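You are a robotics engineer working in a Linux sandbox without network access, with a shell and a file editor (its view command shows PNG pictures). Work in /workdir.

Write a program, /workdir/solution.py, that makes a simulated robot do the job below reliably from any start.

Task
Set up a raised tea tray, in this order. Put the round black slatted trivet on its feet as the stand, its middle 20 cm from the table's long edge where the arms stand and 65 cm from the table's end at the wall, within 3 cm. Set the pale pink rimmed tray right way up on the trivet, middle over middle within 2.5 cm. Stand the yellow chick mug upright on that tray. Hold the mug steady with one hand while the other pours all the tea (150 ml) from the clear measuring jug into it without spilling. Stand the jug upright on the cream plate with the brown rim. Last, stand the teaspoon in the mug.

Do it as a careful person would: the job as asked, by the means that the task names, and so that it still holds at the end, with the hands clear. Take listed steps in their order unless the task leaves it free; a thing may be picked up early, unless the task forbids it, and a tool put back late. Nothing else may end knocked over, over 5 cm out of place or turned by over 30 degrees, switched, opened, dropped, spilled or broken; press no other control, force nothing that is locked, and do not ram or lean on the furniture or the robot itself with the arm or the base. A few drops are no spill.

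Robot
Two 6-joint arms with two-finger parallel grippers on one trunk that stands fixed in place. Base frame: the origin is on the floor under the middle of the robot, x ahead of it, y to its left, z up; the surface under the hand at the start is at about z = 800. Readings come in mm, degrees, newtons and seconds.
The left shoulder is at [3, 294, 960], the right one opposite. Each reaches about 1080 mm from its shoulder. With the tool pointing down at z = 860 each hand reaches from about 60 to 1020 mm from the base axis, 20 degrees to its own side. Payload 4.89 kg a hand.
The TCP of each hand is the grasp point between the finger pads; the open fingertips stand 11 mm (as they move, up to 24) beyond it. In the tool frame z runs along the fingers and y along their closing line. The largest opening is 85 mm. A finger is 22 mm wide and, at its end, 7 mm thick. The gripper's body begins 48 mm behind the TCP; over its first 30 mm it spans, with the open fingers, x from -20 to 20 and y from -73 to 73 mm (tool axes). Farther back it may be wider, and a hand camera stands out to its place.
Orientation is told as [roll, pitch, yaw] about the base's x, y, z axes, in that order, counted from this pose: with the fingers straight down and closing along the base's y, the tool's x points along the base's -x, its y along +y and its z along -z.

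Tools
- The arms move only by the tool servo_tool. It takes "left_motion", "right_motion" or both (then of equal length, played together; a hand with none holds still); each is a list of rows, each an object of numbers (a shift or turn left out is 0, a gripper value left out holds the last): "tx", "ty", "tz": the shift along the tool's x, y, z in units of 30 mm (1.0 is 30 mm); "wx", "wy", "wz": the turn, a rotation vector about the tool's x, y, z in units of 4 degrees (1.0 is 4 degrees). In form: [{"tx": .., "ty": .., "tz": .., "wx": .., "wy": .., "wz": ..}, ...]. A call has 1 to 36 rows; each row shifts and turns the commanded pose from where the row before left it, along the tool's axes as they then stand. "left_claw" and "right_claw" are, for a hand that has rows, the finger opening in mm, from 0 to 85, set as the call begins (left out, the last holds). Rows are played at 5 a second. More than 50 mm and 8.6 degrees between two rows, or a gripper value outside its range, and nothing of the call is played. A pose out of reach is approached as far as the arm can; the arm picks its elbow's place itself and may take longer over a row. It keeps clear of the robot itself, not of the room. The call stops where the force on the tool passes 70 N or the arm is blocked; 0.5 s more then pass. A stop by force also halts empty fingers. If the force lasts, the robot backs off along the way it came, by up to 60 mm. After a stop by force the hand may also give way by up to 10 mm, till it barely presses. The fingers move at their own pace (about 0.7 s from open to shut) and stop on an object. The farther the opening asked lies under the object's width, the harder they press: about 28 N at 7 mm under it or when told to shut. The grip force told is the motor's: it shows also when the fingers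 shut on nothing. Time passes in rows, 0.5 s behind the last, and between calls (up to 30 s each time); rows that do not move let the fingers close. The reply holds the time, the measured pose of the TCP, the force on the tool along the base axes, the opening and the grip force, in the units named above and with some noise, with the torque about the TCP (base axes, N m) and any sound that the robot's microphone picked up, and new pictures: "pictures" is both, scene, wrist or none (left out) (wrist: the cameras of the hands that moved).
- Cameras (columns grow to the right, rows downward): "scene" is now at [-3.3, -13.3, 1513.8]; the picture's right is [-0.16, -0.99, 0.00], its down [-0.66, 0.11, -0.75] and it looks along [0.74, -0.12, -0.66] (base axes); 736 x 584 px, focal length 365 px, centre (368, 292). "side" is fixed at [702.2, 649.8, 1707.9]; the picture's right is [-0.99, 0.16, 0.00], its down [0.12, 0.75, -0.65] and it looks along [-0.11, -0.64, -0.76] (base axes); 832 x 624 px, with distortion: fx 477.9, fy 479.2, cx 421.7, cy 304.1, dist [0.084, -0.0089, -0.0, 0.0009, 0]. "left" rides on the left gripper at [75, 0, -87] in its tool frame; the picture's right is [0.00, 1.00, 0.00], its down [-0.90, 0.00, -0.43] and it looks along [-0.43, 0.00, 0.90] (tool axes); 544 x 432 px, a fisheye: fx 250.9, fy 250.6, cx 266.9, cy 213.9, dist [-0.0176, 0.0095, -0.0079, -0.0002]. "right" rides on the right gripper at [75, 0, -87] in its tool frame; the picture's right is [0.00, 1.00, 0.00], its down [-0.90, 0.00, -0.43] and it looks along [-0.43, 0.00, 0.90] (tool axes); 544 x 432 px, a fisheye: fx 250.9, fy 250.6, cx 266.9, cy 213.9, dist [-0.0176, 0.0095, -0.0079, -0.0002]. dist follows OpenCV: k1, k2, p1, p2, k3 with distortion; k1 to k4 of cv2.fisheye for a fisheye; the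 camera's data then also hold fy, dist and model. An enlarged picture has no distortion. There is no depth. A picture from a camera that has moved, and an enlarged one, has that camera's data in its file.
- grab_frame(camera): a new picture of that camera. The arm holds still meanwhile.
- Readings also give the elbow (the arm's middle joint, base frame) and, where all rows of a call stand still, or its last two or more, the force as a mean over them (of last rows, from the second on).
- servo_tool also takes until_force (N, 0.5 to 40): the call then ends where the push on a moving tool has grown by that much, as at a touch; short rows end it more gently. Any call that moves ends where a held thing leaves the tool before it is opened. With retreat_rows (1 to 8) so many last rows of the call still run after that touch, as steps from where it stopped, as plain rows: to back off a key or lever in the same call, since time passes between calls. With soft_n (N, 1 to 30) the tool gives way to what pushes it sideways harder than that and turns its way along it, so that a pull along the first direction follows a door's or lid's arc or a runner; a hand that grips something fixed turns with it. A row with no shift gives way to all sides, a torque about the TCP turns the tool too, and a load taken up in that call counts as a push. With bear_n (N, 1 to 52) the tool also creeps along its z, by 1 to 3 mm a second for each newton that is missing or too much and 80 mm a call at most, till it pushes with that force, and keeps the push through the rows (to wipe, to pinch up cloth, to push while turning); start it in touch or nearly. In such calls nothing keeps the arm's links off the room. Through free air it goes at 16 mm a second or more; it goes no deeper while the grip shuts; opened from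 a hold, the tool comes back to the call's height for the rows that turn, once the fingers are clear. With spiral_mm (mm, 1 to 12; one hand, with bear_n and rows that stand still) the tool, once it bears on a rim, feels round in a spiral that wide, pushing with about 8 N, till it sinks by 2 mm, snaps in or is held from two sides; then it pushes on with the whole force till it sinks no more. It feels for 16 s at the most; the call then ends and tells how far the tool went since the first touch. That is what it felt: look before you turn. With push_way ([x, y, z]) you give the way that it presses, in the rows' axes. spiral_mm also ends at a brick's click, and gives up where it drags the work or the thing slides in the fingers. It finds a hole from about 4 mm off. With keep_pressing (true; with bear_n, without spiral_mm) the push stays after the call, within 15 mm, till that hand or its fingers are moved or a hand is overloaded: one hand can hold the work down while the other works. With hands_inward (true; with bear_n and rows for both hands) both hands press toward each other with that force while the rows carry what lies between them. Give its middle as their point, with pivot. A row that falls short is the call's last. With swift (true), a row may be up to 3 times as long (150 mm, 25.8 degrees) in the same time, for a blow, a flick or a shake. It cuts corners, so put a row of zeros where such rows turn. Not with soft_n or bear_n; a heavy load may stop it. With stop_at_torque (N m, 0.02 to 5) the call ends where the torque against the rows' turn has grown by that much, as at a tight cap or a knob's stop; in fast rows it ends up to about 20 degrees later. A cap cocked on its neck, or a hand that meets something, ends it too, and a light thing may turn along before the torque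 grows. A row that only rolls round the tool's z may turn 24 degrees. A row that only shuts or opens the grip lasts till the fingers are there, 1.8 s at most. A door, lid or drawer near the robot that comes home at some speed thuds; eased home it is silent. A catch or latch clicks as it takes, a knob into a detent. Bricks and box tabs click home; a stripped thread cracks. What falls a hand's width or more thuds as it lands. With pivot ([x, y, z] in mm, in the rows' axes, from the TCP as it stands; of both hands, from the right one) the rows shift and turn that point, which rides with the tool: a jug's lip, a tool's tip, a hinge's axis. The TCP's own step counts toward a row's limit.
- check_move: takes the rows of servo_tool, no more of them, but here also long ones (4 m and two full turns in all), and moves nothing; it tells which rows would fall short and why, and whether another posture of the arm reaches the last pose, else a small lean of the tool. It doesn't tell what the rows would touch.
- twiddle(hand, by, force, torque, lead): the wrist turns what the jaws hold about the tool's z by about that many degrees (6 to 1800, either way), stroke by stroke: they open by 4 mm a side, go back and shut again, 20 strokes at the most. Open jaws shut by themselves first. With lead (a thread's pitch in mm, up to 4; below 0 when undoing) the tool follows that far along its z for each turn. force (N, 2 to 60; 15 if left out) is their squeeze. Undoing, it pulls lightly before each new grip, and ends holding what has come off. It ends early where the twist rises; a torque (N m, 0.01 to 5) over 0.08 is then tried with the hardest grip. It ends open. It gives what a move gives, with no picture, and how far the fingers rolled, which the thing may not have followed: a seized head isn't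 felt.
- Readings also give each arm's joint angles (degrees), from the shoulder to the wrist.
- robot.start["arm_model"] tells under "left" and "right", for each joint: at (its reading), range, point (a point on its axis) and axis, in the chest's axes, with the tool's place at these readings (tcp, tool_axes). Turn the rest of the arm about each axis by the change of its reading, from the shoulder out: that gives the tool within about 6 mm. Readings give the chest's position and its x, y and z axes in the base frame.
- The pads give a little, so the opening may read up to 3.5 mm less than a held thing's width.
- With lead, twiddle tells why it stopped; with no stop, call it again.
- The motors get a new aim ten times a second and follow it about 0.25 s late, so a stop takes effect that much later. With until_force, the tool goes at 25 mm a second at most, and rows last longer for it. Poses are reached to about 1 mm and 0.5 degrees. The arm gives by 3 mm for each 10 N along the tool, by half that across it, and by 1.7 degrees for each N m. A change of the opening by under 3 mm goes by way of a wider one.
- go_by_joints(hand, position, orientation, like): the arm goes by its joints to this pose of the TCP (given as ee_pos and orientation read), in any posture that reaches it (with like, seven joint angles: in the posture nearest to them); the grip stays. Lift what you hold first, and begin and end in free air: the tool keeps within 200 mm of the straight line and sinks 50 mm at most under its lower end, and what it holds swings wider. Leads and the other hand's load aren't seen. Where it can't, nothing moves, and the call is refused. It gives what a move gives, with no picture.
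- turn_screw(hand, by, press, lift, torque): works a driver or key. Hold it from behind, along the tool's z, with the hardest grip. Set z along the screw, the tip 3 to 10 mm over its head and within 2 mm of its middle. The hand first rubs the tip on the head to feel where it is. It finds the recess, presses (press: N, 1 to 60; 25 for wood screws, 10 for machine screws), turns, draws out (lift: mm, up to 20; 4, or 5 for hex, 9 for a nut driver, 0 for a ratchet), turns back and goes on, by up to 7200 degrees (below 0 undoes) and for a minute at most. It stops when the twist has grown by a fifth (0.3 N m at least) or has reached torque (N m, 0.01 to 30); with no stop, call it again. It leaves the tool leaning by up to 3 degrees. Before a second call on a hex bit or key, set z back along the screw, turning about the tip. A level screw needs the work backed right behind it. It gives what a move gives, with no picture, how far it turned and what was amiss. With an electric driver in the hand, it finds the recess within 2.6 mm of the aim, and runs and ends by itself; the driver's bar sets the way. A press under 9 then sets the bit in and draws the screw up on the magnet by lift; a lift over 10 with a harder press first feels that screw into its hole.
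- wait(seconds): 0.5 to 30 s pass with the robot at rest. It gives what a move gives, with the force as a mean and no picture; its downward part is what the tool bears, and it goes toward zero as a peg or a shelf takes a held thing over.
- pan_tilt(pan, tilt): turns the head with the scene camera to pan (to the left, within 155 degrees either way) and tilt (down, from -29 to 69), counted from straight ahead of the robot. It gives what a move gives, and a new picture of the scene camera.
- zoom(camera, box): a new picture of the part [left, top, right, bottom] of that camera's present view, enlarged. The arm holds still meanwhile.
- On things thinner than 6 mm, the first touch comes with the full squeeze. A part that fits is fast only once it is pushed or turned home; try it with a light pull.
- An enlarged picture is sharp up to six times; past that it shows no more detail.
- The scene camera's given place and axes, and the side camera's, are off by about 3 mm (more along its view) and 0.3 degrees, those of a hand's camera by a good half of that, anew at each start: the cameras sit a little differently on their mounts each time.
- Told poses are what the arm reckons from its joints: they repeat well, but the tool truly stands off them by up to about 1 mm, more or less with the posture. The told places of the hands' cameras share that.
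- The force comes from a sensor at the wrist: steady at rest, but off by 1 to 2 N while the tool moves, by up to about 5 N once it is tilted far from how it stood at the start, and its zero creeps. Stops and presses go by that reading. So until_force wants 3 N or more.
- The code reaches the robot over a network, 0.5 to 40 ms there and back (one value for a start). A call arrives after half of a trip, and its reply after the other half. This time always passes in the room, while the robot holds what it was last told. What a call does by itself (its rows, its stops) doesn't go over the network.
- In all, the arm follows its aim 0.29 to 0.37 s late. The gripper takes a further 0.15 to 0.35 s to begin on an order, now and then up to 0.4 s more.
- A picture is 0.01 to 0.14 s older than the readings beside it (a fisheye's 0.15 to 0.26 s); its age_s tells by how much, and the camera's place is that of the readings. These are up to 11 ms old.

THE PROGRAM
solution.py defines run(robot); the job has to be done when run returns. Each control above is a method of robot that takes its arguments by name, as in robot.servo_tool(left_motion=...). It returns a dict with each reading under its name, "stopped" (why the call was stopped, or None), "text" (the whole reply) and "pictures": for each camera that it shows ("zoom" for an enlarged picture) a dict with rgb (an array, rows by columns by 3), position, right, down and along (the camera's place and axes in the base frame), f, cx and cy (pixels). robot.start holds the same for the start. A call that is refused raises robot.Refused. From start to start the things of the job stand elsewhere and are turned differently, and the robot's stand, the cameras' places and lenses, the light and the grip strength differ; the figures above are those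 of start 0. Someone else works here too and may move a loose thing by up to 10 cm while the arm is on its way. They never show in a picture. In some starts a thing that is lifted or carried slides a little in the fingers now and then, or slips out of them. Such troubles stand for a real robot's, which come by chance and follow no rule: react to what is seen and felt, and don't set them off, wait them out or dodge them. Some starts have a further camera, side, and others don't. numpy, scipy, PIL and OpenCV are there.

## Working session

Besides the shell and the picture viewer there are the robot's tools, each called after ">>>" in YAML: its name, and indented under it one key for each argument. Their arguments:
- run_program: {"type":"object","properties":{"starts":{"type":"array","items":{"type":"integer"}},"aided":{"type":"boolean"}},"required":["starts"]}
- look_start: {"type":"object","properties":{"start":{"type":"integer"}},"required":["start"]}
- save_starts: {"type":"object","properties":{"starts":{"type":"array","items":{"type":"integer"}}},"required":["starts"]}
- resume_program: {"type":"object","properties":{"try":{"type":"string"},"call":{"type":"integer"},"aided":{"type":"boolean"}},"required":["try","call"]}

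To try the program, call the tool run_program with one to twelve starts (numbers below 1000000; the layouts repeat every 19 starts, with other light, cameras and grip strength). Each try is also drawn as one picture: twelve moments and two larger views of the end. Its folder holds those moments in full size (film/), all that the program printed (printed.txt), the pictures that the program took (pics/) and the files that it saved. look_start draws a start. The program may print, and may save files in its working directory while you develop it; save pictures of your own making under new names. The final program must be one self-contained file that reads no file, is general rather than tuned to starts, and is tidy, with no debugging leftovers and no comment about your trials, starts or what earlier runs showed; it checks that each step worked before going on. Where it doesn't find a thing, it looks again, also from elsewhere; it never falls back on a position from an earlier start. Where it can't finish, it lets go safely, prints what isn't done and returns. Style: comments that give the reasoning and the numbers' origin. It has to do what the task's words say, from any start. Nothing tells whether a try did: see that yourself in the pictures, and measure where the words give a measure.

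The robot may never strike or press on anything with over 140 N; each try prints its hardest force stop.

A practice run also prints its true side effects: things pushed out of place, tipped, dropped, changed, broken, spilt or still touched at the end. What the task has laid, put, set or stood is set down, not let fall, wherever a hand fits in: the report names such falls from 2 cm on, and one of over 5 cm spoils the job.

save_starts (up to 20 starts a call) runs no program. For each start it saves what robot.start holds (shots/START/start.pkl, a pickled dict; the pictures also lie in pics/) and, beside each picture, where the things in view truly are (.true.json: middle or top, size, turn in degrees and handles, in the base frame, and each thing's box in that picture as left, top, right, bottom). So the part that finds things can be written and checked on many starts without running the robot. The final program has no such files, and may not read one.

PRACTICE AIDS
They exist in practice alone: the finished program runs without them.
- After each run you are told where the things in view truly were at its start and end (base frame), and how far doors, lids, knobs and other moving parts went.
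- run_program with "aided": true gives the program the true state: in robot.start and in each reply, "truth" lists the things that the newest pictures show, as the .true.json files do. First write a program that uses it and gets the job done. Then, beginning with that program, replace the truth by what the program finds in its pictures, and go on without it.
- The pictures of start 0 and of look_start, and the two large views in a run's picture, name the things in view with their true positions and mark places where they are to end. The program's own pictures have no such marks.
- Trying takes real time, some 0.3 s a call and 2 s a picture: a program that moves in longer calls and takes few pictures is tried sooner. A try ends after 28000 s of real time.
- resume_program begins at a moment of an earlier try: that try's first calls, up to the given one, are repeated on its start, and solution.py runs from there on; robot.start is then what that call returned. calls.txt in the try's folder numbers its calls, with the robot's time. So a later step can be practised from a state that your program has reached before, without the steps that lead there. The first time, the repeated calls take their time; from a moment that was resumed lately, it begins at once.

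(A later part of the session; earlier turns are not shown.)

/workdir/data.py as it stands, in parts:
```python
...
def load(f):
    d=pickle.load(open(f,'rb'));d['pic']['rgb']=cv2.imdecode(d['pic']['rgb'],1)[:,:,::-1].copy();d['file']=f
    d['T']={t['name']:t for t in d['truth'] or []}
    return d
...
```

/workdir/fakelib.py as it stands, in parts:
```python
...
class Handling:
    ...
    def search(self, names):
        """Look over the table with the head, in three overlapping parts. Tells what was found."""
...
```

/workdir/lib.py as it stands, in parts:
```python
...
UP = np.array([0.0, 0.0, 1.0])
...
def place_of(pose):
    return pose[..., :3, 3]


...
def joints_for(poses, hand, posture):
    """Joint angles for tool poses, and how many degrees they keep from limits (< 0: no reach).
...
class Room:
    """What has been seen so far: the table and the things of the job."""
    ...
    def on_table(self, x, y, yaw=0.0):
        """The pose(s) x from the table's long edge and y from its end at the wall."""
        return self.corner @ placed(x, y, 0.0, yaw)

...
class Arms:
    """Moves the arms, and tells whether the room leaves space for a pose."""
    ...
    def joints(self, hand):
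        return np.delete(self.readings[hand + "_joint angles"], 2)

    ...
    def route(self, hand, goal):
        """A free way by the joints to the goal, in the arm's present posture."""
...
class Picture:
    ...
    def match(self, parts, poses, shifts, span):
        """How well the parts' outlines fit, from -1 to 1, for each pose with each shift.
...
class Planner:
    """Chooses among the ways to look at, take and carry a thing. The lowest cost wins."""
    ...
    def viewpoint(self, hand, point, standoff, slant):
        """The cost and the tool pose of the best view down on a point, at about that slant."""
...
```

>>> run_program:
  starts: [0,1,2,3,4,5,6,7,8,9,13,17]
  aided: true

```text
start 0: the program ran to its end; ended at 679 s after 289 calls; force stops 0; side effects: none; picture: runs/035_start0/film.png
truly, at the start (base frame, mm): trivet middle [508.0, 70.0, 809.0], turned -96.0 degrees; back table top [740.0, 134.0, 800.0], turned 90.0 degrees; small tray middle [579.0, -463.0, 810.0], turned 90.0 degrees; chick mug middle [819.0, -469.0, 857.0], turned 176.0 degrees; measuring jug middle [893.0, 63.0, 872.0], turned -176.0 degrees; side plate middle [822.0, 307.0, 809.0], turned 27.0 degrees; teaspoon middle [838.0, -85.0, 807.0], turned -176.0 degrees
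truly, at the end (base frame, mm): trivet middle [628.0, 24.0, 809.0], turned -95.0 degrees; back table top [740.0, 134.0, 800.0], turned 90.0 degrees; small tray middle [630.0, 27.0, 828.0], turned 90.0 degrees; chick mug middle [636.0, 12.0, 878.0], turned -21.0 degrees; measuring jug middle [820.0, 321.0, 877.0], turned 107.0 degrees; side plate middle [822.0, 307.0, 809.0], turned 27.0 degrees; teaspoon middle [459.0, -19.0, 808.0], turned -2.0 degrees
truly, parts that move: lamp head turns from -30 (shut) to 50 (open) degrees: -0.4 at the start, -0.4 to -0.4 on the way, -0.4 at the end; lamp button slides from 0 (shut) to 2 (open) mm: -0 at the start, -0 to -0 on the way, -0 at the end; thermometer button slides from 0 (shut) to 2 (open) mm: -0 at the start, -0 to -0 on the way, -0 at the end
Trying to stand the spoon in the mug: [let go at [32.0, -84.0] -> [100.0, -102.0, 19.0] yaw 166.0 tilt 11 [816.0, 857.0]].
Trying to stand the spoon in the mug: the spoon is no longer seen where it was.
Trying to stand the spoon in the mug: [let go at [-10.0, -57.0] -> [-173.0, -47.0, -10.0] yaw -2.0 tilt 176 [797.0, 819.0]].
Trying to stand the spoon in the mug: the spoon was not found.
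Trying to stand the spoon in the mug: the spoon is no longer seen where it was.
Trying to stand the spoon in the mug: no fingers reach the spoon.
Trying to stand the spoon in the mug: no fingers reach the spoon.
Trying to stand the spoon in the mug: no fingers reach the spoon.
Trying to stand the spoon in the mug: no fingers reach the spoon.
Trying to stand the spoon in the mug: no fingers reach the spoon.
Trying to stand the spoon in the mug: no fingers reach the spoon.
Trying to stand the spoon in the mug: no fingers reach the spoon.
Trying to stand the spoon in the mug: no fingers reach the spoon.
Trying to stand the spoon in the mug: no fingers reach the spoon.
Not done: stand the spoon in the mug.
calls 289 clock 678.9 cpu 74.0

start 1: the program ran to its end; ended at 1420 s after 611 calls; force stops 0; side effects: none; picture: runs/035_start1/film.png
truly, at the start (base frame, mm): trivet middle [717.0, 206.0, 809.0], turned -125.0 degrees; back table top [790.0, 134.0, 800.0], turned 90.0 degrees; small tray middle [596.0, -394.0, 810.0], turned 90.0 degrees; chick mug middle [873.0, -420.0, 857.0], turned 73.0 degrees; measuring jug middle [965.0, -85.0, 872.0], turned -4.0 degrees; side plate middle [1000.0, 235.0, 809.0], turned -86.0 degrees; teaspoon middle [972.0, -255.0, 807.0], turned -112.0 degrees
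truly, at the end (base frame, mm): trivet middle [680.0, 24.0, 809.0], turned -125.0 degrees; back table top [790.0, 134.0, 800.0], turned 90.0 degrees; small tray middle [683.0, 25.0, 828.0], turned 90.0 degrees; chick mug middle [687.0, 7.0, 878.0], turned -23.0 degrees; measuring jug middle [1003.0, 243.0, 877.0], turned 91.0 degrees; side plate middle [1000.0, 235.0, 809.0], turned -86.0 degrees; teaspoon middle [708.0, -62.0, 868.0], turned -68.0 degrees
truly, parts that move: thermometer button slides from 0 (shut) to 2 (open) mm: -0 at the start, -0 to -0 on the way, -0 at the end; lamp head turns from -30 (shut) to 50 (open) degrees: -0.4 at the start, -0.4 to -0.4 on the way, -0.4 at the end; lamp button slides from 0 (shut) to 2 (open) mm: -0 at the start, -0 to -0 on the way, -0 at the end
Trying to put the trivet in its place: the trivet is no longer seen where it was.
Trying to stand the spoon in the mug: [let go at [75.0, -162.0] -> [159.0, -127.0, -11.0] yaw -155.0 tilt 5 [799.0, 815.0]].
Trying to stand the spoon in the mug: [let go at [21.0, -49.0] -> [15.0, -53.0, 69.0] yaw -49.0 tilt 104 [817.0, 958.0]].
Trying to stand the spoon in the mug: the spoon was not found.
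Trying to stand the spoon in the mug: the spoon was not found.
Trying to stand the spoon in the mug: the spoon was not found.
Trying to stand the spoon in the mug: the spoon was not found.
Trying to stand the spoon in the mug: the spoon was not found.
Trying to stand the spoon in the mug: the spoon was not found.
Trying to stand the spoon in the mug: the spoon was not found.
Trying to stand the spoon in the mug: the spoon was not found.
Trying to stand the spoon in the mug: the spoon was not found.
Trying to stand the spoon in the mug: the spoon was not found.
Trying to stand the spoon in the mug: the right arm stopped: it fell short of its aim.
Trying to stand the spoon in the mug: no fingers reach the spoon.
Not done: stand the spoon in the mug.
calls 611 clock 1420.5 cpu 165.4

start 2: the program ran to its end; ended at 820 s after 349 calls; force stops 0; side effects: none; picture: runs/035_start2/film.png
truly, at the start (base frame, mm): trivet middle [621.0, 10.0, 809.0], turned -128.0 degrees; back table top [790.0, 84.0, 800.0], turned 90.0 degrees; small tray middle [553.0, -410.0, 810.0], turned 90.0 degrees; chick mug middle [896.0, -426.0, 857.0], turned 62.0 degrees; measuring jug middle [922.0, -30.0, 872.0], turned -59.0 degrees; side plate middle [893.0, 262.0, 809.0], turned -88.0 degrees; teaspoon middle [757.0, -244.0, 807.0], turned -29.0 degrees
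truly, at the end (base frame, mm): trivet middle [678.0, -32.0, 809.0], turned -127.0 degrees; back table top [790.0, 84.0, 800.0], turned 90.0 degrees; small tray middle [680.0, -30.0, 828.0], turned 90.0 degrees; chick mug middle [685.0, -48.0, 878.0], turned -22.0 degrees; measuring jug middle [894.0, 243.0, 877.0], turned -77.0 degrees; side plate middle [893.0, 262.0, 809.0], turned -88.0 degrees; teaspoon middle [681.0, -137.0, 828.0], turned -14.0 degrees
truly, parts that move: lamp head turns from -30 (shut) to 50 (open) degrees: -0.4 at the start, -0.4 to -0.4 on the way, -0.4 at the end; lamp button slides from 0 (shut) to 2 (open) mm: -0 at the start, -0 to -0 on the way, -0 at the end; thermometer button slides from 0 (shut) to 2 (open) mm: -0 at the start, -0 to -0 on the way, -0 at the end
Trying to stand the spoon in the mug: [let go at [-3.0, -200.0] -> [61.0, -165.0, -11.0] yaw -157.0 tilt 18 [796.0, 819.0]].
Trying to stand the spoon in the mug: the right arm stopped: stopped in row 21 (right hand): the held thing left the tool; the commanded pose is now the measured one.
Trying to stand the spoon in the mug: the spoon is not between the fingers (gap 0.0 mm).
Trying to stand the spoon in the mug: [let go at [6.0, -70.0] -> [-39.0, -103.0, 17.0] yaw -18.0 tilt 11 [816.0, 853.0]].
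Trying to stand the spoon in the mug: the spoon was not found.
Trying to stand the spoon in the mug: the spoon is no longer seen where it was.
Trying to stand the spoon in the mug: [let go at [-5.0, -186.0] -> [15.0, -289.0, -10.0] yaw 110.0 tilt 176 [797.0, 819.0]].
Trying to stand the spoon in the mug: [let go at [75.0, -147.0] -> [-1.0, -107.0, 10.0] yaw -14.0 tilt 13 [817.0, 839.0]].
Trying to stand the spoon in the mug: no fingers reach the spoon.
Trying to stand the spoon in the mug: no fingers reach the spoon.
Trying to stand the spoon in the mug: no fingers reach the spoon.
Trying to stand the spoon in the mug: no fingers reach the spoon.
Trying to stand the spoon in the mug: no fingers reach the spoon.
Trying to stand the spoon in the mug: no fingers reach the spoon.
Not done: stand the spoon in the mug.
calls 349 clock 819.6 cpu 83.9

start 3: the program ran to its end; ended at 755 s after 315 calls; force stops 0; side effects: none; picture: runs/035_start3/film.png
truly, at the start (base frame, mm): trivet middle [550.0, 286.0, 809.0], turned 178.0 degrees; back table top [740.0, 134.0, 800.0], turned 90.0 degrees; small tray middle [503.0, -284.0, 810.0], turned 90.0 degrees; chick mug middle [801.0, -560.0, 857.0], turned 58.0 degrees; measuring jug middle [832.0, 52.0, 872.0], turned 107.0 degrees; side plate middle [904.0, 445.0, 809.0], turned -28.0 degrees; teaspoon middle [844.0, -128.0, 807.0], turned 27.0 degrees
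truly, at the end (base frame, mm): trivet middle [630.0, 19.0, 809.0], turned 178.0 degrees; back table top [740.0, 134.0, 800.0], turned 90.0 degrees; small tray middle [632.0, 21.0, 828.0], turned 90.0 degrees; chick mug middle [623.0, 8.0, 878.0], turned -47.0 degrees; measuring jug middle [892.0, 458.0, 877.0], turned 136.0 degrees; side plate middle [904.0, 445.0, 809.0], turned -28.0 degrees; teaspoon middle [558.0, -83.0, 833.0], turned 34.0 degrees
truly, parts that move: lamp head turns from -30 (shut) to 50 (open) degrees: -0.4 at the start, -0.4 to -0.4 on the way, -0.4 at the end; lamp button slides from 0 (shut) to 2 (open) mm: -0 at the start, -0 to -0 on the way, -0 at the end; thermometer button slides from 0 (shut) to 2 (open) mm: -0 at the start, -0 to -0 on the way, -0 at the end
Trying to stand the spoon in the mug: [let go at [-5.0, -112.0] -> [20.0, -160.0, 19.0] yaw 96.0 tilt 10 [817.0, 857.0]].
Trying to stand the spoon in the mug: the spoon is no longer seen where it was.
Trying to stand the spoon in the mug: [let go at [21.0, -53.0] -> [-74.0, -106.0, 15.0] yaw 34.0 tilt 173 [818.0, 849.0]].
Trying to stand the spoon in the mug: the spoon was not found.
Trying to stand the spoon in the mug: the spoon was not found.
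Trying to stand the spoon in the mug: the spoon was not found.
Trying to stand the spoon in the mug: no fingers reach the spoon.
Trying to stand the spoon in the mug: no fingers reach the spoon.
Trying to stand the spoon in the mug: no fingers reach the spoon.
Trying to stand the spoon in the mug: no fingers reach the spoon.
Trying to stand the spoon in the mug: no fingers reach the spoon.
Trying to stand the spoon in the mug: no fingers reach the spoon.
Trying to stand the spoon in the mug: no fingers reach the spoon.
Trying to stand the spoon in the mug: no fingers reach the spoon.
Trying to stand the spoon in the mug: no fingers reach the spoon.
Trying to stand the spoon in the mug: no fingers reach the spoon.
Not done: stand the spoon in the mug.
calls 315 clock 754.5 cpu 87.4

start 4: the program ran to its end; ended at 405 s after 160 calls; force stops 0; side effects: none; picture: runs/035_start4/film.png
truly, at the start (base frame, mm): trivet middle [600.0, 300.0, 809.0], turned 90.0 degrees; back table top [740.0, 184.0, 800.0], turned 90.0 degrees; small tray middle [593.0, -242.0, 810.0], turned 90.0 degrees; chick mug middle [768.0, -499.0, 857.0], turned 1.0 degrees; measuring jug middle [843.0, 56.0, 872.0], turned -23.0 degrees; side plate middle [842.0, 342.0, 809.0], turned -148.0 degrees; teaspoon middle [832.0, -280.0, 807.0], turned -95.0 degrees; lamp head middle [953.0, -402.0, 1135.0], turned to -0.4 degrees (shut -30.0, open 50.0)
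truly, at the end (base frame, mm): trivet middle [630.0, 69.0, 809.0], turned 89.0 degrees; back table top [740.0, 184.0, 800.0], turned 90.0 degrees; small tray middle [630.0, 68.0, 828.0], turned 90.0 degrees; chick mug middle [638.0, 60.0, 878.0], turned -7.0 degrees; measuring jug middle [843.0, 363.0, 877.0], turned 91.0 degrees; side plate middle [842.0, 342.0, 809.0], turned -148.0 degrees; teaspoon middle [730.0, 4.0, 837.0], turned -137.0 degrees
truly, parts that move: lamp head turns from -30 (shut) to 50 (open) degrees: -0.4 at the start, -0.4 to -0.4 on the way, -0.4 at the end; lamp button slides from 0 (shut) to 2 (open) mm: -0 at the start, -0 to -0 on the way, -0 at the end; thermometer button slides from 0 (shut) to 2 (open) mm: -0 at the start, -0 to -0 on the way, -0 at the end
Trying to stand the spoon in the mug: [let go at [46.0, -104.0] -> [100.0, -67.0, 19.0] yaw -137.0 tilt 10 [817.0, 856.0]].
Trying to stand the spoon in the mug: no fingers reach the spoon.
Trying to stand the spoon in the mug: no fingers reach the spoon.
Trying to stand the spoon in the mug: no fingers reach the spoon.
Trying to stand the spoon in the mug: no fingers reach the spoon.
Trying to stand the spoon in the mug: no fingers reach the spoon.
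Trying to stand the spoon in the mug: no fingers reach the spoon.
Trying to stand the spoon in the mug: no fingers reach the spoon.
Trying to stand the spoon in the mug: no fingers reach the spoon.
Trying to stand the spoon in the mug: no fingers reach the spoon.
Trying to stand the spoon in the mug: no fingers reach the spoon.
Trying to stand the spoon in the mug: no fingers reach the spoon.
Trying to stand the spoon in the mug: no fingers reach the spoon.
Trying to stand the spoon in the mug: no fingers reach the spoon.
Trying to stand the spoon in the mug: no fingers reach the spoon.
Trying to stand the spoon in the mug: no fingers reach the spoon.
Not done: stand the spoon in the mug.
calls 160 clock 404.8 cpu 43.3

start 5: the program ran to its end; ended at 1489 s after 656 calls; force stops 0; side effects: none; picture: runs/035_start5/film.png
truly, at the start (base frame, mm): trivet middle [647.0, 309.0, 809.0], turned 101.0 degrees; back table top [790.0, 134.0, 800.0], turned 90.0 degrees; small tray middle [667.0, -268.0, 810.0], turned 90.0 degrees; chick mug middle [909.0, -332.0, 857.0], turned 45.0 degrees; measuring jug middle [907.0, 55.0, 872.0], turned 64.0 degrees; side plate middle [932.0, 305.0, 809.0], turned -123.0 degrees; teaspoon middle [908.0, -161.0, 807.0], turned 22.0 degrees
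truly, at the end (base frame, mm): trivet middle [677.0, 26.0, 809.0], turned 100.0 degrees; back table top [790.0, 134.0, 800.0], turned 90.0 degrees; small tray middle [676.0, 26.0, 828.0], turned 90.0 degrees; chick mug middle [678.0, 7.0, 878.0], turned -27.0 degrees; measuring jug middle [938.0, 313.0, 877.0], turned 76.0 degrees; side plate middle [932.0, 305.0, 809.0], turned -123.0 degrees; teaspoon middle [615.0, 78.0, 881.0], turned -25.0 degrees
truly, parts that move: lamp head turns from -30 (shut) to 50 (open) degrees: -0.4 at the start, -0.4 to -0.4 on the way, -0.4 at the end; lamp button slides from 0 (shut) to 2 (open) mm: -0 at the start, -0 to -0 on the way, -0 at the end; thermometer button slides from 0 (shut) to 2 (open) mm: -0 at the start, -0 to -0 on the way, -0 at the end
Trying to stand the spoon in the mug: [let go at [-5.0, -41.0] -> [-62.0, 53.0, 63.0] yaw -25.0 tilt 55 [820.0, 942.0]].
Trying to stand the spoon in the mug: the spoon was not found.
Trying to stand the spoon in the mug: the spoon was not found.
Trying to stand the spoon in the mug: the spoon was not found.
Trying to stand the spoon in the mug: the spoon was not found.
Trying to stand the spoon in the mug: the spoon was not found.
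Trying to stand the spoon in the mug: the spoon was not found.
Trying to stand the spoon in the mug: the spoon was not found.
Trying to stand the spoon in the mug: the spoon was not found.
Trying to stand the spoon in the mug: the spoon was not found.
Trying to stand the spoon in the mug: the spoon was not found.
Trying to stand the spoon in the mug: the spoon was not found.
Trying to stand the spoon in the mug: the spoon was not found.
Trying to stand the spoon in the mug: the spoon was not found.
Trying to stand the spoon in the mug: the spoon was not found.
Trying to stand the spoon in the mug: the right arm stopped: it fell short of its aim.
Not done: stand the spoon in the mug.
calls 656 clock 1488.8 cpu 182.5

start 6: the program ran to its end; ended at 434 s after 177 calls; force stops 0; side effects: none; picture: runs/035_start6/film.png
truly, at the start (base frame, mm): trivet middle [279.0, 219.0, 809.0], turned -176.0 degrees; back table top [490.0, 184.0, 800.0], turned 90.0 degrees; small tray middle [336.0, -183.0, 810.0], turned 90.0 degrees; chick mug middle [502.0, -510.0, 857.0], turned 132.0 degrees; measuring jug middle [619.0, 87.0, 872.0], turned -125.0 degrees; side plate middle [587.0, 329.0, 809.0], turned 130.0 degrees; teaspoon middle [655.0, -298.0, 807.0], turned -124.0 degrees; lamp head middle [703.0, -402.0, 1135.0], turned to -0.4 degrees (shut -30.0, open 50.0)
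truly, at the end (base frame, mm): trivet middle [377.0, 73.0, 809.0], turned -177.0 degrees; back table top [490.0, 184.0, 800.0], turned 90.0 degrees; small tray middle [379.0, 76.0, 828.0], turned 90.0 degrees; chick mug middle [382.0, 65.0, 878.0], turned -28.0 degrees; measuring jug middle [581.0, 342.0, 877.0], turned 122.0 degrees; side plate middle [587.0, 329.0, 809.0], turned 130.0 degrees; teaspoon middle [470.0, 54.0, 837.0], turned -122.0 degrees; lamp head middle [703.0, -402.0, 1135.0], turned to -0.4 degrees (shut -30.0, open 50.0)
truly, parts that move: lamp head turns from -30 (shut) to 50 (open) degrees: -0.4 at the start, -0.4 to -0.4 on the way, -0.4 at the end; lamp button slides from 0 (shut) to 2 (open) mm: -0 at the start, -0 to -0 on the way, -0 at the end; thermometer button slides from 0 (shut) to 2 (open) mm: -0 at the start, -0 to -0 on the way, -0 at the end
Trying to stand the spoon in the mug: [let go at [55.0, -78.0] -> [90.0, -24.0, 19.0] yaw -122.0 tilt 13 [815.0, 858.0]].
Trying to stand the spoon in the mug: no fingers reach the spoon.
Trying to stand the spoon in the mug: no fingers reach the spoon.
Trying to stand the spoon in the mug: no fingers reach the spoon.
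Trying to stand the spoon in the mug: no fingers reach the spoon.
Trying to stand the spoon in the mug: no fingers reach the spoon.
Trying to stand the spoon in the mug: no fingers reach the spoon.
Trying to stand the spoon in the mug: no fingers reach the spoon.
Trying to stand the spoon in the mug: no fingers reach the spoon.
Trying to stand the spoon in the mug: no fingers reach the spoon.
Trying to stand the spoon in the mug: no fingers reach the spoon.
Trying to stand the spoon in the mug: no fingers reach the spoon.
Trying to stand the spoon in the mug: no fingers reach the spoon.
Trying to stand the spoon in the mug: no fingers reach the spoon.
Trying to stand the spoon in the mug: no fingers reach the spoon.
Trying to stand the spoon in the mug: no fingers reach the spoon.
Not done: stand the spoon in the mug.
calls 177 clock 433.9 cpu 52.5

start 7: the program ran to its end; ended at 534 s after 226 calls; force stops 0; side effects: none; picture: runs/035_start7/film.png
truly, at the start (base frame, mm): trivet middle [530.0, 152.0, 809.0], turned 103.0 degrees; back table top [690.0, 84.0, 800.0], turned 90.0 degrees; small tray middle [531.0, -295.0, 810.0], turned 90.0 degrees; chick mug middle [767.0, -490.0, 857.0], turned -169.0 degrees; measuring jug middle [872.0, -18.0, 872.0], turned 113.0 degrees; side plate middle [777.0, 328.0, 809.0], turned 91.0 degrees; teaspoon middle [761.0, -312.0, 807.0], turned -168.0 degrees
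truly, at the end (base frame, mm): trivet middle [578.0, -26.0, 809.0], turned 104.0 degrees; back table top [690.0, 84.0, 800.0], turned 90.0 degrees; small tray middle [574.0, -27.0, 828.0], turned 90.0 degrees; chick mug middle [574.0, -44.0, 878.0], turned -19.0 degrees; measuring jug middle [774.0, 338.0, 877.0], turned 92.0 degrees; side plate middle [777.0, 328.0, 809.0], turned 91.0 degrees; teaspoon middle [664.0, -87.0, 837.0], turned -133.0 degrees
truly, parts that move: lamp head turns from -30 (shut) to 50 (open) degrees: -0.4 at the start, -0.4 to -0.4 on the way, -0.4 at the end; lamp button slides from 0 (shut) to 2 (open) mm: -0 at the start, -0 to -0 on the way, -0 at the end; thermometer button slides from 0 (shut) to 2 (open) mm: -0 at the start, -0 to -0 on the way, -0 at the end
Trying to stand the spoon in the mug: [let go at [108.0, -200.0] -> [170.0, -129.0, -11.0] yaw -130.0 tilt 0 [800.0, 814.0]].
Trying to stand the spoon in the mug: [let go at [48.0, -103.0] -> [93.0, -60.0, 19.0] yaw -133.0 tilt 13 [816.0, 857.0]].
Trying to stand the spoon in the mug: no fingers reach the spoon.
Trying to stand the spoon in the mug: no fingers reach the spoon.
Trying to stand the spoon in the mug: no fingers reach the spoon.
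Trying to stand the spoon in the mug: no fingers reach the spoon.
Trying to stand the spoon in the mug: no fingers reach the spoon.
Trying to stand the spoon in the mug: no fingers reach the spoon.
Trying to stand the spoon in the mug: no fingers reach the spoon.
Trying to stand the spoon in the mug: no fingers reach the spoon.
Trying to stand the spoon in the mug: no fingers reach the spoon.
Trying to stand the spoon in the mug: no fingers reach the spoon.
Trying to stand the spoon in the mug: no fingers reach the spoon.
Trying to stand the spoon in the mug: no fingers reach the spoon.
Not done: stand the spoon in the mug.
calls 226 clock 533.6 cpu 66.1

start 8: the program ran to its end; ended at 435 s after 176 calls; force stops 0; side effects: none; picture: runs/035_start8/film.png
truly, at the start (base frame, mm): trivet middle [595.0, 264.0, 809.0], turned -91.0 degrees; back table top [790.0, 134.0, 800.0], turned 90.0 degrees; small tray middle [580.0, -257.0, 810.0], turned 90.0 degrees; chick mug middle [715.0, -544.0, 857.0], turned -135.0 degrees; measuring jug middle [939.0, -129.0, 872.0], turned 21.0 degrees; side plate middle [812.0, 259.0, 809.0], turned 175.0 degrees; teaspoon middle [829.0, -369.0, 807.0], turned 145.0 degrees
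truly, at the end (base frame, mm): trivet middle [677.0, 23.0, 809.0], turned -90.0 degrees; back table top [790.0, 134.0, 800.0], turned 90.0 degrees; small tray middle [680.0, 24.0, 828.0], turned 90.0 degrees; chick mug middle [684.0, 6.0, 878.0], turned -32.0 degrees; measuring jug middle [817.0, 267.0, 877.0], turned 77.0 degrees; side plate middle [812.0, 259.0, 809.0], turned 175.0 degrees; teaspoon middle [778.0, -127.0, 837.0], turned 113.0 degrees
truly, parts that move: lamp head turns from -30 (shut) to 50 (open) degrees: -0.4 at the start, -0.4 to -0.4 on the way, -0.4 at the end; lamp button slides from 0 (shut) to 2 (open) mm: -0 at the start, -0 to -0 on the way, -0 at the end; thermometer button slides from 0 (shut) to 2 (open) mm: -0 at the start, -0 to -0 on the way, -0 at the end
Trying to stand the spoon in the mug: [let go at [64.0, -118.0] -> [97.0, -149.0, 19.0] yaw 113.0 tilt 11 [816.0, 857.0]].
Trying to stand the spoon in the mug: no fingers reach the spoon.
Trying to stand the spoon in the mug: no fingers reach the spoon.
Trying to stand the spoon in the mug: no fingers reach the spoon.
Trying to stand the spoon in the mug: no fingers reach the spoon.
Trying to stand the spoon in the mug: no fingers reach the spoon.
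Trying to stand the spoon in the mug: no fingers reach the spoon.
Trying to stand the spoon in the mug: no fingers reach the spoon.
Trying to stand the spoon in the mug: no fingers reach the spoon.
Trying to stand the spoon in the mug: no fingers reach the spoon.
Trying to stand the spoon in the mug: no fingers reach the spoon.
Trying to stand the spoon in the mug: no fingers reach the spoon.
Trying to stand the spoon in the mug: no fingers reach the spoon.
Trying to stand the spoon in the mug: no fingers reach the spoon.
Trying to stand the spoon in the mug: no fingers reach the spoon.
Not done: stand the spoon in the mug.
calls 176 clock 434.5 cpu 47.9

start 9: the program ran to its end; ended at 1129 s after 505 calls; force stops 0; side effects: none; picture: runs/035_start9/film.png
truly, at the start (base frame, mm): trivet middle [657.0, 91.0, 809.0], turned 82.0 degrees; back table top [740.0, 134.0, 800.0], turned 90.0 degrees; small tray middle [535.0, -295.0, 810.0], turned 90.0 degrees; chick mug middle [828.0, -500.0, 857.0], turned -58.0 degrees; measuring jug middle [868.0, 57.0, 872.0], turned 88.0 degrees; side plate middle [884.0, 390.0, 809.0], turned 66.0 degrees; teaspoon middle [904.0, -261.0, 807.0], turned 21.0 degrees
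truly, at the end (base frame, mm): trivet middle [629.0, 16.0, 809.0], turned 82.0 degrees; back table top [740.0, 134.0, 800.0], turned 90.0 degrees; small tray middle [627.0, 14.0, 828.0], turned 75.0 degrees; chick mug middle [625.0, -10.0, 878.0], turned -29.0 degrees; measuring jug middle [886.0, 400.0, 877.0], turned 100.0 degrees; side plate middle [884.0, 390.0, 809.0], turned 66.0 degrees; teaspoon middle [599.0, -85.0, 891.0], turned -77.0 degrees
truly, parts that move: thermometer button slides from 0 (shut) to 2 (open) mm: -0 at the start, -0 to -0 on the way, -0 at the end; lamp head turns from -30 (shut) to 50 (open) degrees: -0.4 at the start, -0.4 to -0.4 on the way, -0.4 at the end; lamp button slides from 0 (shut) to 2 (open) mm: -0 at the start, -0 to -0 on the way, -0 at the end
Trying to stand the spoon in the mug: the right arm stopped: stopped in row 32 (right hand): the held thing left the tool; the commanded pose is now the measured one.
Trying to stand the spoon in the mug: the right arm stopped: stopped in row 18 (right hand): the held thing left the tool; the commanded pose is now the measured one.
Trying to stand the spoon in the mug: [let go at [49.0, -104.0] -> [-17.0, -158.0, 19.0] yaw 39.0 tilt 10 [817.0, 857.0]].
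Trying to stand the spoon in the mug: the spoon is no longer seen where it was.
Trying to stand the spoon in the mug: [let go at [-3.0, -167.0] -> [-25.0, -98.0, 73.0] yaw -77.0 tilt 132 [834.0, 949.0]].
Trying to stand the spoon in the mug: the spoon was not found.
Trying to stand the spoon in the mug: the spoon was not found.
Trying to stand the spoon in the mug: the spoon was not found.
Trying to stand the spoon in the mug: the spoon was not found.
Trying to stand the spoon in the mug: the spoon was not found.
Trying to stand the spoon in the mug: the spoon was not found.
Trying to stand the spoon in the mug: the spoon was not found.
Trying to stand the spoon in the mug: no fingers reach the spoon.
Trying to stand the spoon in the mug: no fingers reach the spoon.
Trying to stand the spoon in the mug: no fingers reach the spoon.
Not done: stand the spoon in the mug.
calls 505 clock 1128.5 cpu 133.7

start 13: the program ran to its end; ended at 638 s after 258 calls; force stops 0; side effects: none; picture: runs/035_start13/film.png
truly, at the start (base frame, mm): trivet middle [535.0, 310.0, 809.0], turned -10.0 degrees; back table top [690.0, 134.0, 800.0], turned 90.0 degrees; small tray middle [518.0, -248.0, 810.0], turned 90.0 degrees; chick mug middle [852.0, -380.0, 857.0], turned 7.0 degrees; measuring jug middle [892.0, 67.0, 872.0], turned 5.0 degrees; side plate middle [839.0, 308.0, 809.0], turned 30.0 degrees; teaspoon middle [724.0, -240.0, 807.0], turned -85.0 degrees; lamp head middle [902.0, -452.0, 1135.0], turned to -0.4 degrees (shut -30.0, open 50.0)
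truly, at the end (base frame, mm): trivet middle [579.0, 21.0, 809.0], turned -12.0 degrees; back table top [690.0, 134.0, 800.0], turned 90.0 degrees; small tray middle [579.0, 20.0, 828.0], turned 90.0 degrees; chick mug middle [573.0, 2.0, 878.0], turned -13.0 degrees; measuring jug middle [834.0, 323.0, 877.0], turned 106.0 degrees; side plate middle [839.0, 308.0, 809.0], turned 30.0 degrees; teaspoon middle [587.0, 11.0, 891.0], turned 168.0 degrees
truly, parts that move: lamp head turns from -30 (shut) to 50 (open) degrees: -0.4 at the start, -0.4 to -0.4 on the way, -0.4 at the end; lamp button slides from 0 (shut) to 2 (open) mm: -0 at the start, -0 to -0 on the way, -0 at the end; thermometer button slides from 0 (shut) to 2 (open) mm: -0 at the start, -0 to -0 on the way, -0 at the end
Trying to stand the spoon in the mug: [let go at [74.0, -150.0] -> [124.0, -165.0, -11.0] yaw -126.0 tilt 18 [796.0, 819.0]].
Trying to stand the spoon in the mug: [let go at [-5.0, -240.0] -> [79.0, -245.0, -11.0] yaw 169.0 tilt 5 [799.0, 815.0]].
Trying to stand the spoon in the mug: [let go at [36.0, -205.0] -> [99.0, -267.0, -11.0] yaw 127.0 tilt 18 [796.0, 819.0]].
Trying to stand the spoon in the mug: [let go at [69.0, -183.0] -> [92.0, -278.0, -10.0] yaw 127.0 tilt 176 [797.0, 819.0]].
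All steps are done.
calls 258 clock 637.7 cpu 54.1

start 17: the program ran to its end; ended at 1289 s after 569 calls; force stops 0; side effects: none; picture: runs/035_start17/film.png
truly, at the start (base frame, mm): trivet middle [657.0, 95.0, 809.0], turned 79.0 degrees; back table top [740.0, 84.0, 800.0], turned 90.0 degrees; small tray middle [622.0, -425.0, 810.0], turned 90.0 degrees; chick mug middle [861.0, -437.0, 857.0], turned -178.0 degrees; measuring jug middle [878.0, 34.0, 872.0], turned -180.0 degrees; side plate middle [908.0, 347.0, 809.0], turned -87.0 degrees; teaspoon middle [944.0, -174.0, 807.0], turned 53.0 degrees
truly, at the end (base frame, mm): trivet middle [630.0, -32.0, 809.0], turned 80.0 degrees; back table top [740.0, 84.0, 800.0], turned 90.0 degrees; small tray middle [634.0, -29.0, 828.0], turned 90.0 degrees; chick mug middle [642.0, -47.0, 878.0], turned -24.0 degrees; measuring jug middle [902.0, 336.0, 877.0], turned -105.0 degrees; side plate middle [908.0, 347.0, 809.0], turned -87.0 degrees; teaspoon middle [677.0, -74.0, 866.0], turned -119.0 degrees
truly, parts that move: thermometer button slides from 0 (shut) to 2 (open) mm: -0 at the start, -0 to -0 on the way, -0 at the end; lamp head turns from -30 (shut) to 50 (open) degrees: -0.4 at the start, -0.4 to -0.4 on the way, -0.4 at the end; lamp button slides from 0 (shut) to 2 (open) mm: -0 at the start, -0 to -0 on the way, -0 at the end
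Trying to set the tray on the trivet: the tray is no longer seen where it was.
Trying to stand the spoon in the mug: [let go at [-6.0, -155.0] -> [11.0, -144.0, 18.0] yaw -98.0 tilt 31 [793.0, 879.0]].
Trying to stand the spoon in the mug: the spoon is no longer seen where it was.
Trying to stand the spoon in the mug: [let go at [22.0, -79.0] -> [41.0, -44.0, 48.0] yaw -119.0 tilt 40 [815.0, 916.0]].
Trying to stand the spoon in the mug: the spoon was not found.
Trying to stand the spoon in the mug: the spoon was not found.
Trying to stand the spoon in the mug: the spoon was not found.
Trying to stand the spoon in the mug: the spoon was not found.
Trying to stand the spoon in the mug: the spoon was not found.
Trying to stand the spoon in the mug: the spoon was not found.
Trying to stand the spoon in the mug: the spoon was not found.
Trying to stand the spoon in the mug: the spoon was not found.
Trying to stand the spoon in the mug: the right arm stopped: it fell short of its aim.
Trying to stand the spoon in the mug: the spoon was not found.
Trying to stand the spoon in the mug: the spoon was not found.
Not done: stand the spoon in the mug.
calls 569 clock 1288.9 cpu 160.0
```

```bash
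cd /workdir; grep -E "## (locate|recheck) spoon|^ *2[4-8][0-9] " runs/035_start0/log.txt | sed -E 's/ F\[.*M\[[^]]*\]//' | cut -c1-130 | tail -32; for s in 1 5 17; do grep -B1 -A1 -E "n[0-9]+ " runs/035_start$s/log.txt | grep -E "^ *[0-9]+ " | awk '{print $1,$2,$3,$4,$5,$6,$7,$8,$9,$10,$11}' | tail -400 > /tmp/l$s.txt; done; grep -c . /tmp/l1.txt
```

```text
267  630.4 spoon>measure>look_down>travel l n11 [869.3, 473.4, 935.4] [-0.5, 15.8, -90.5] gap 85.1 0.1
268  630.4 spoon>measure>look_down>from_hand
      ## locate spoon None
269  636.9 spoon>measure>look_down>travel l n25 [452.5, -56.7, 933.5] [-0.1, 15.9, -90.4] gap 85.1 0.1
270  636.9 spoon>measure>look_down>from_hand
      ## locate spoon None
271  642.5 spoon>measure>places_to_look>search>clear_view>park>travel l n21 [301.0, 449.2, 1270.4] [0.2, 0.2, -0.2] gap 85.1 0.0
272  644.2 spoon>measure>places_to_look>search>from_head
273  644.2 spoon>measure>places_to_look>search>from_head
274  645.7 spoon>measure>places_to_look>search>from_head
275  645.7 spoon>measure>places_to_look>search>from_head
276  647.2 spoon>measure>places_to_look>search>from_head
277  647.2 spoon>measure>places_to_look>search>from_head
      ## locate spoon None
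      ## locate spoon 0.47 at [451.4, -17.0, 800.0] yaw -6.0 err 7.8 mm -4.0 deg
      ## locate spoon None
278  653.4 spoon>measure>look_down>travel r n17 [500.1, -16.7, 937.3] [0.3, 15.7, 0.1] gap 85.1 0.0
279  653.4 spoon>measure>look_down>from_hand
      ## locate spoon 0.42 at [464.9, -21.5, 800.0] yaw -6.4 err 6.4 mm -4.4 deg
280  657.2 spoon>take>close_on>travel r n12 [428.7, -17.5, 895.2] [0.3, -50.1, -6.4] gap 85.1 0.1
281  660.2 spoon>take>close_on>set_fingers r n8 [428.8, -17.4, 895.2] [0.2, -50.1, -6.4] gap 28.1 0.1
282  660.2 spoon>take>close_on>reach_for>from_hand
      ## recheck spoon [0.15 0.22] False False known at [464.9, -21.5, 800.0] yaw -6.4 err 6.4 mm -4.4 deg
283  663.0 spoon>take>close_on>set_fingers r n8 [428.8, -17.4, 895.2] [0.2, -50.1, -6.4] gap 28.1 0.1
284  664.3 spoon>take>close_on r n3 [428.8, -17.4, 895.1] [0.2, -50.1, -6.4] gap 28.1 0.1
285  668.0 spoon>measure>look_down>travel r n14 [462.4, -79.3, 957.6] [12.7, 15.5, -56.5] gap 85.1 0.0
286  668.0 spoon>measure>look_down>from_hand
      ## locate spoon 0.48 at [531.4, 22.3, 800.0] yaw -89.3 err 83.4 mm -87.3 deg
287  670.2 spoon>measure>look_down>travel r n4 [528.6, -35.7, 957.6] [12.6, 15.4, -56.5] gap 85.1 0.1
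288  670.2 spoon>measure>look_down>from_hand
      ## locate spoon 0.39 at [527.4, 26.4, 800.0] yaw -91.5 err 82.1 mm -89.5 deg
289  678.9 clear_view>park>travel r n16 [300.1, -350.8, 1270.5] [0.2, 0.0, 0.2] gap 85.1 0.0
400
```

```bash
cd /workdir; python - <<'EOF'
import re
for s in (1,5,17):
    L=[l for l in open(f'runs/035_start{s}/log.txt') if re.match(r' *\d+ +[\d.]+ ',l)]
    # a travel followed by something that's not a picture or travel
    for i,l in enumerate(L[:-1]):
        if 'look_down>travel' in l and 'park' not in l and not re.search('from_hand|look_down>travel ',L[i+1]) and 'look_down>travel>' not in L[i+1]:
            print(s); print(''.join(re.sub(r' M\[.*?\]','',k)[:170].rstrip()+'\n' for k in L[i-4:i+3]))
EOF
```

```text
5
651 1475.0 spoon>measure>look_down>travel r n9 [878.9, -212.7, 938.5] [0.7, 15.3, 149.9] F[-0.6, 1.2, -1.6] gap 84.8 0.1
652 1475.0 spoon>measure>look_down>from_hand
653 1479.1 spoon>measure>look_down>travel r n15 [600.0, 38.0, 939.4] [0.4, 15.2, 149.6] F[-0.5, 0.8, -1.1] gap 84.8 0.0
654 1479.1 spoon>measure>look_down>from_hand
655 1482.6 spoon>measure>look_down>travel r n12 [873.0, 12.4, 937.8] [0.5, 14.9, 179.8] F[0.2, 0.5, -2.0] gap 84.8 0.0
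656 1488.8 clear_view>park>travel r n28 [299.2, -350.4, 1266.9] [0.2, -0.3, -0.2] F[0.3, 0.5, -1.6] gap 84.8 0.1
```

```bash
cd /workdir; cat > t48.py <<'EOF'
import pickle,types
from lib import *
d=pickle.load(open('runs/035_start5/p654_right.pkl','rb'))
room=Room();room.corner=d['state']['corner'];room.things.update(d['state']['things'])
rb=types.SimpleNamespace(start=d['readings']);arms=Arms(rb,room);plan=Planner(arms,room)
print(arms.joints('right'),d['state']['things']['spoon'][:3,3])
pt=place_of(room.on_table(440,650))+10*UP
c,P=plan.viewpoint('right',pt,230,0);print(np.round(place_of(P)),np.round(joints_for(P,'right',1)[0]),joints_for(P,'right',1)[1])
path=arms.route('right',P);print(np.round(joints_for(path,'right',1)[0][::4]));print(np.round(place_of(path)[::4]))
EOF
python t48.py; grep -n "^ *65[2-6] " runs/035_start5/calls.txt; python - <<'EOF'
import pickle
s=pickle.load(open('/workdir/shots/5/start.pkl','rb'))
print([(j['range']) for j in s['arm_model']['right']['joints']] if 'joints' in s['arm_model']['right'] else s['arm_model']['right'])
EOF
```

```text
[  34.1   31.4   82.8  120.5  103.9 -116.2] [654.27641347 -20.93863825 821.        ]
[867.  23. 936.] [  22.   59.   35.  109.   96. -159.] 11.202393216063257
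[[  34.   31.   83.  121.  104. -116.]
 [  34.   29.   78.  113.  104. -116.]
 [  33.   30.   71.  109.  103. -120.]
 [  31.   36.   64.  109.  102. -128.]
 [  29.   42.   57.  109.  100. -136.]
 [  26.   48.   50.  109.   99. -143.]
 [  24.   54.   42.  109.   97. -151.]
 [  22.   59.   35.  109.   96. -159.]]
[[ 600.   38.  939.]
 [ 602.   39.  999.]
 [ 626.   42. 1025.]
 [ 678.   48. 1013.]
 [ 729.   49.  998.]
 [ 778.   45.  980.]
 [ 824.   36.  959.]
 [ 867.   23.  936.]]
652:652 1475.0 s grab_frame
653:653 1479.1 s servo_tool
654:654 1479.1 s grab_frame
655:655 1482.6 s servo_tool
656:656 1488.8 s servo_tool
{'at': [-1.58, 0.65, 0.0, 83.02, 83.67, 89.99, -1.61], 'range': [[-170.0, 170.0], [-95.0, 112.0], [0.0, 0.0], [2.0, 164.0], [-66.0, 273.0], [-170.0, 170.0], [-175.0, 175.0]], 'point': [[60.0, -420.0, 0.0], [63.8, -282.1, 0.0], [63.8, -282.1, 0.0], [65.0, -413.1, 425.0], [454.5, -423.9, 468.2], [458.0, -296.9, 468.2], [557.9, -299.7, 368.2]], 'axis': [[0.0, 0.0, 1.0], [0.0276, 0.9996, 0.0], [0.0, 0.0, 0.0], [0.0276, 0.9996, 0.0], [-0.0276, -0.9996, 0.0], [-0.9996, 0.0276, 0.0001], [-0.0001, 0.0002, -1.0]], 'slides': [False, False, False, False, False, False, False], 'tcp': [557.9, -299.7, 226.1], 'tool_axes': [[-1.0, -0.0004, 0.0001], [-0.0004, 1.0, 0.0002], [-0.0001, 0.0002, -1.0]]}
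```

```bash
cd /workdir; for s in 5 13; do echo == $s; grep -E "park>travel r " runs/035_start$s/log.txt | awk '{print $1,$2,$6,$7,$8,$9,$10,$11}' | grep -E "\[(29|30|31)" | cut -c1-70 | awk 'NR%2==1'; done
```

```text
== 5
2 5.7 [300.1, -350.0, 1269.4] [0.0, -0.1, 0.0]
114 270.4 [300.1, -348.4, 1272.8] [-0.2, 0.1, -0.2]
169 407.5 [299.9, -348.8, 1271.1] [0.0, -0.1, -0.1]
239 564.3 [301.0, -350.0, 1271.4] [-0.2, -0.2, -0.1]
309 723.2 [301.4, -350.6, 1272.3] [-0.2, 0.2, -0.1]
379 882.2 [303.1, -350.8, 1273.6] [0.1, 0.0, -0.1]
449 1034.8 [304.0, -352.3, 1275.1] [-0.3, 0.1, -0.4]
519 1187.5 [305.3, -352.8, 1275.9] [-0.5, 0.1, -0.2]
589 1340.7 [306.1, -353.4, 1277.1] [-0.1, 0.2, -0.3]
656 1488.8 [299.2, -350.4, 1266.9] [0.2, -0.3, -0.2]
== 13
2 5.7 [299.9, -350.5, 1269.9] [0.0, -0.2, 0.0]
129 314.6 [301.0, -349.0, 1270.0] [-0.5, 0.1, -0.3]
203 503.8 [299.5, -350.6, 1269.1] [0.0, -0.3, 0.2]
```

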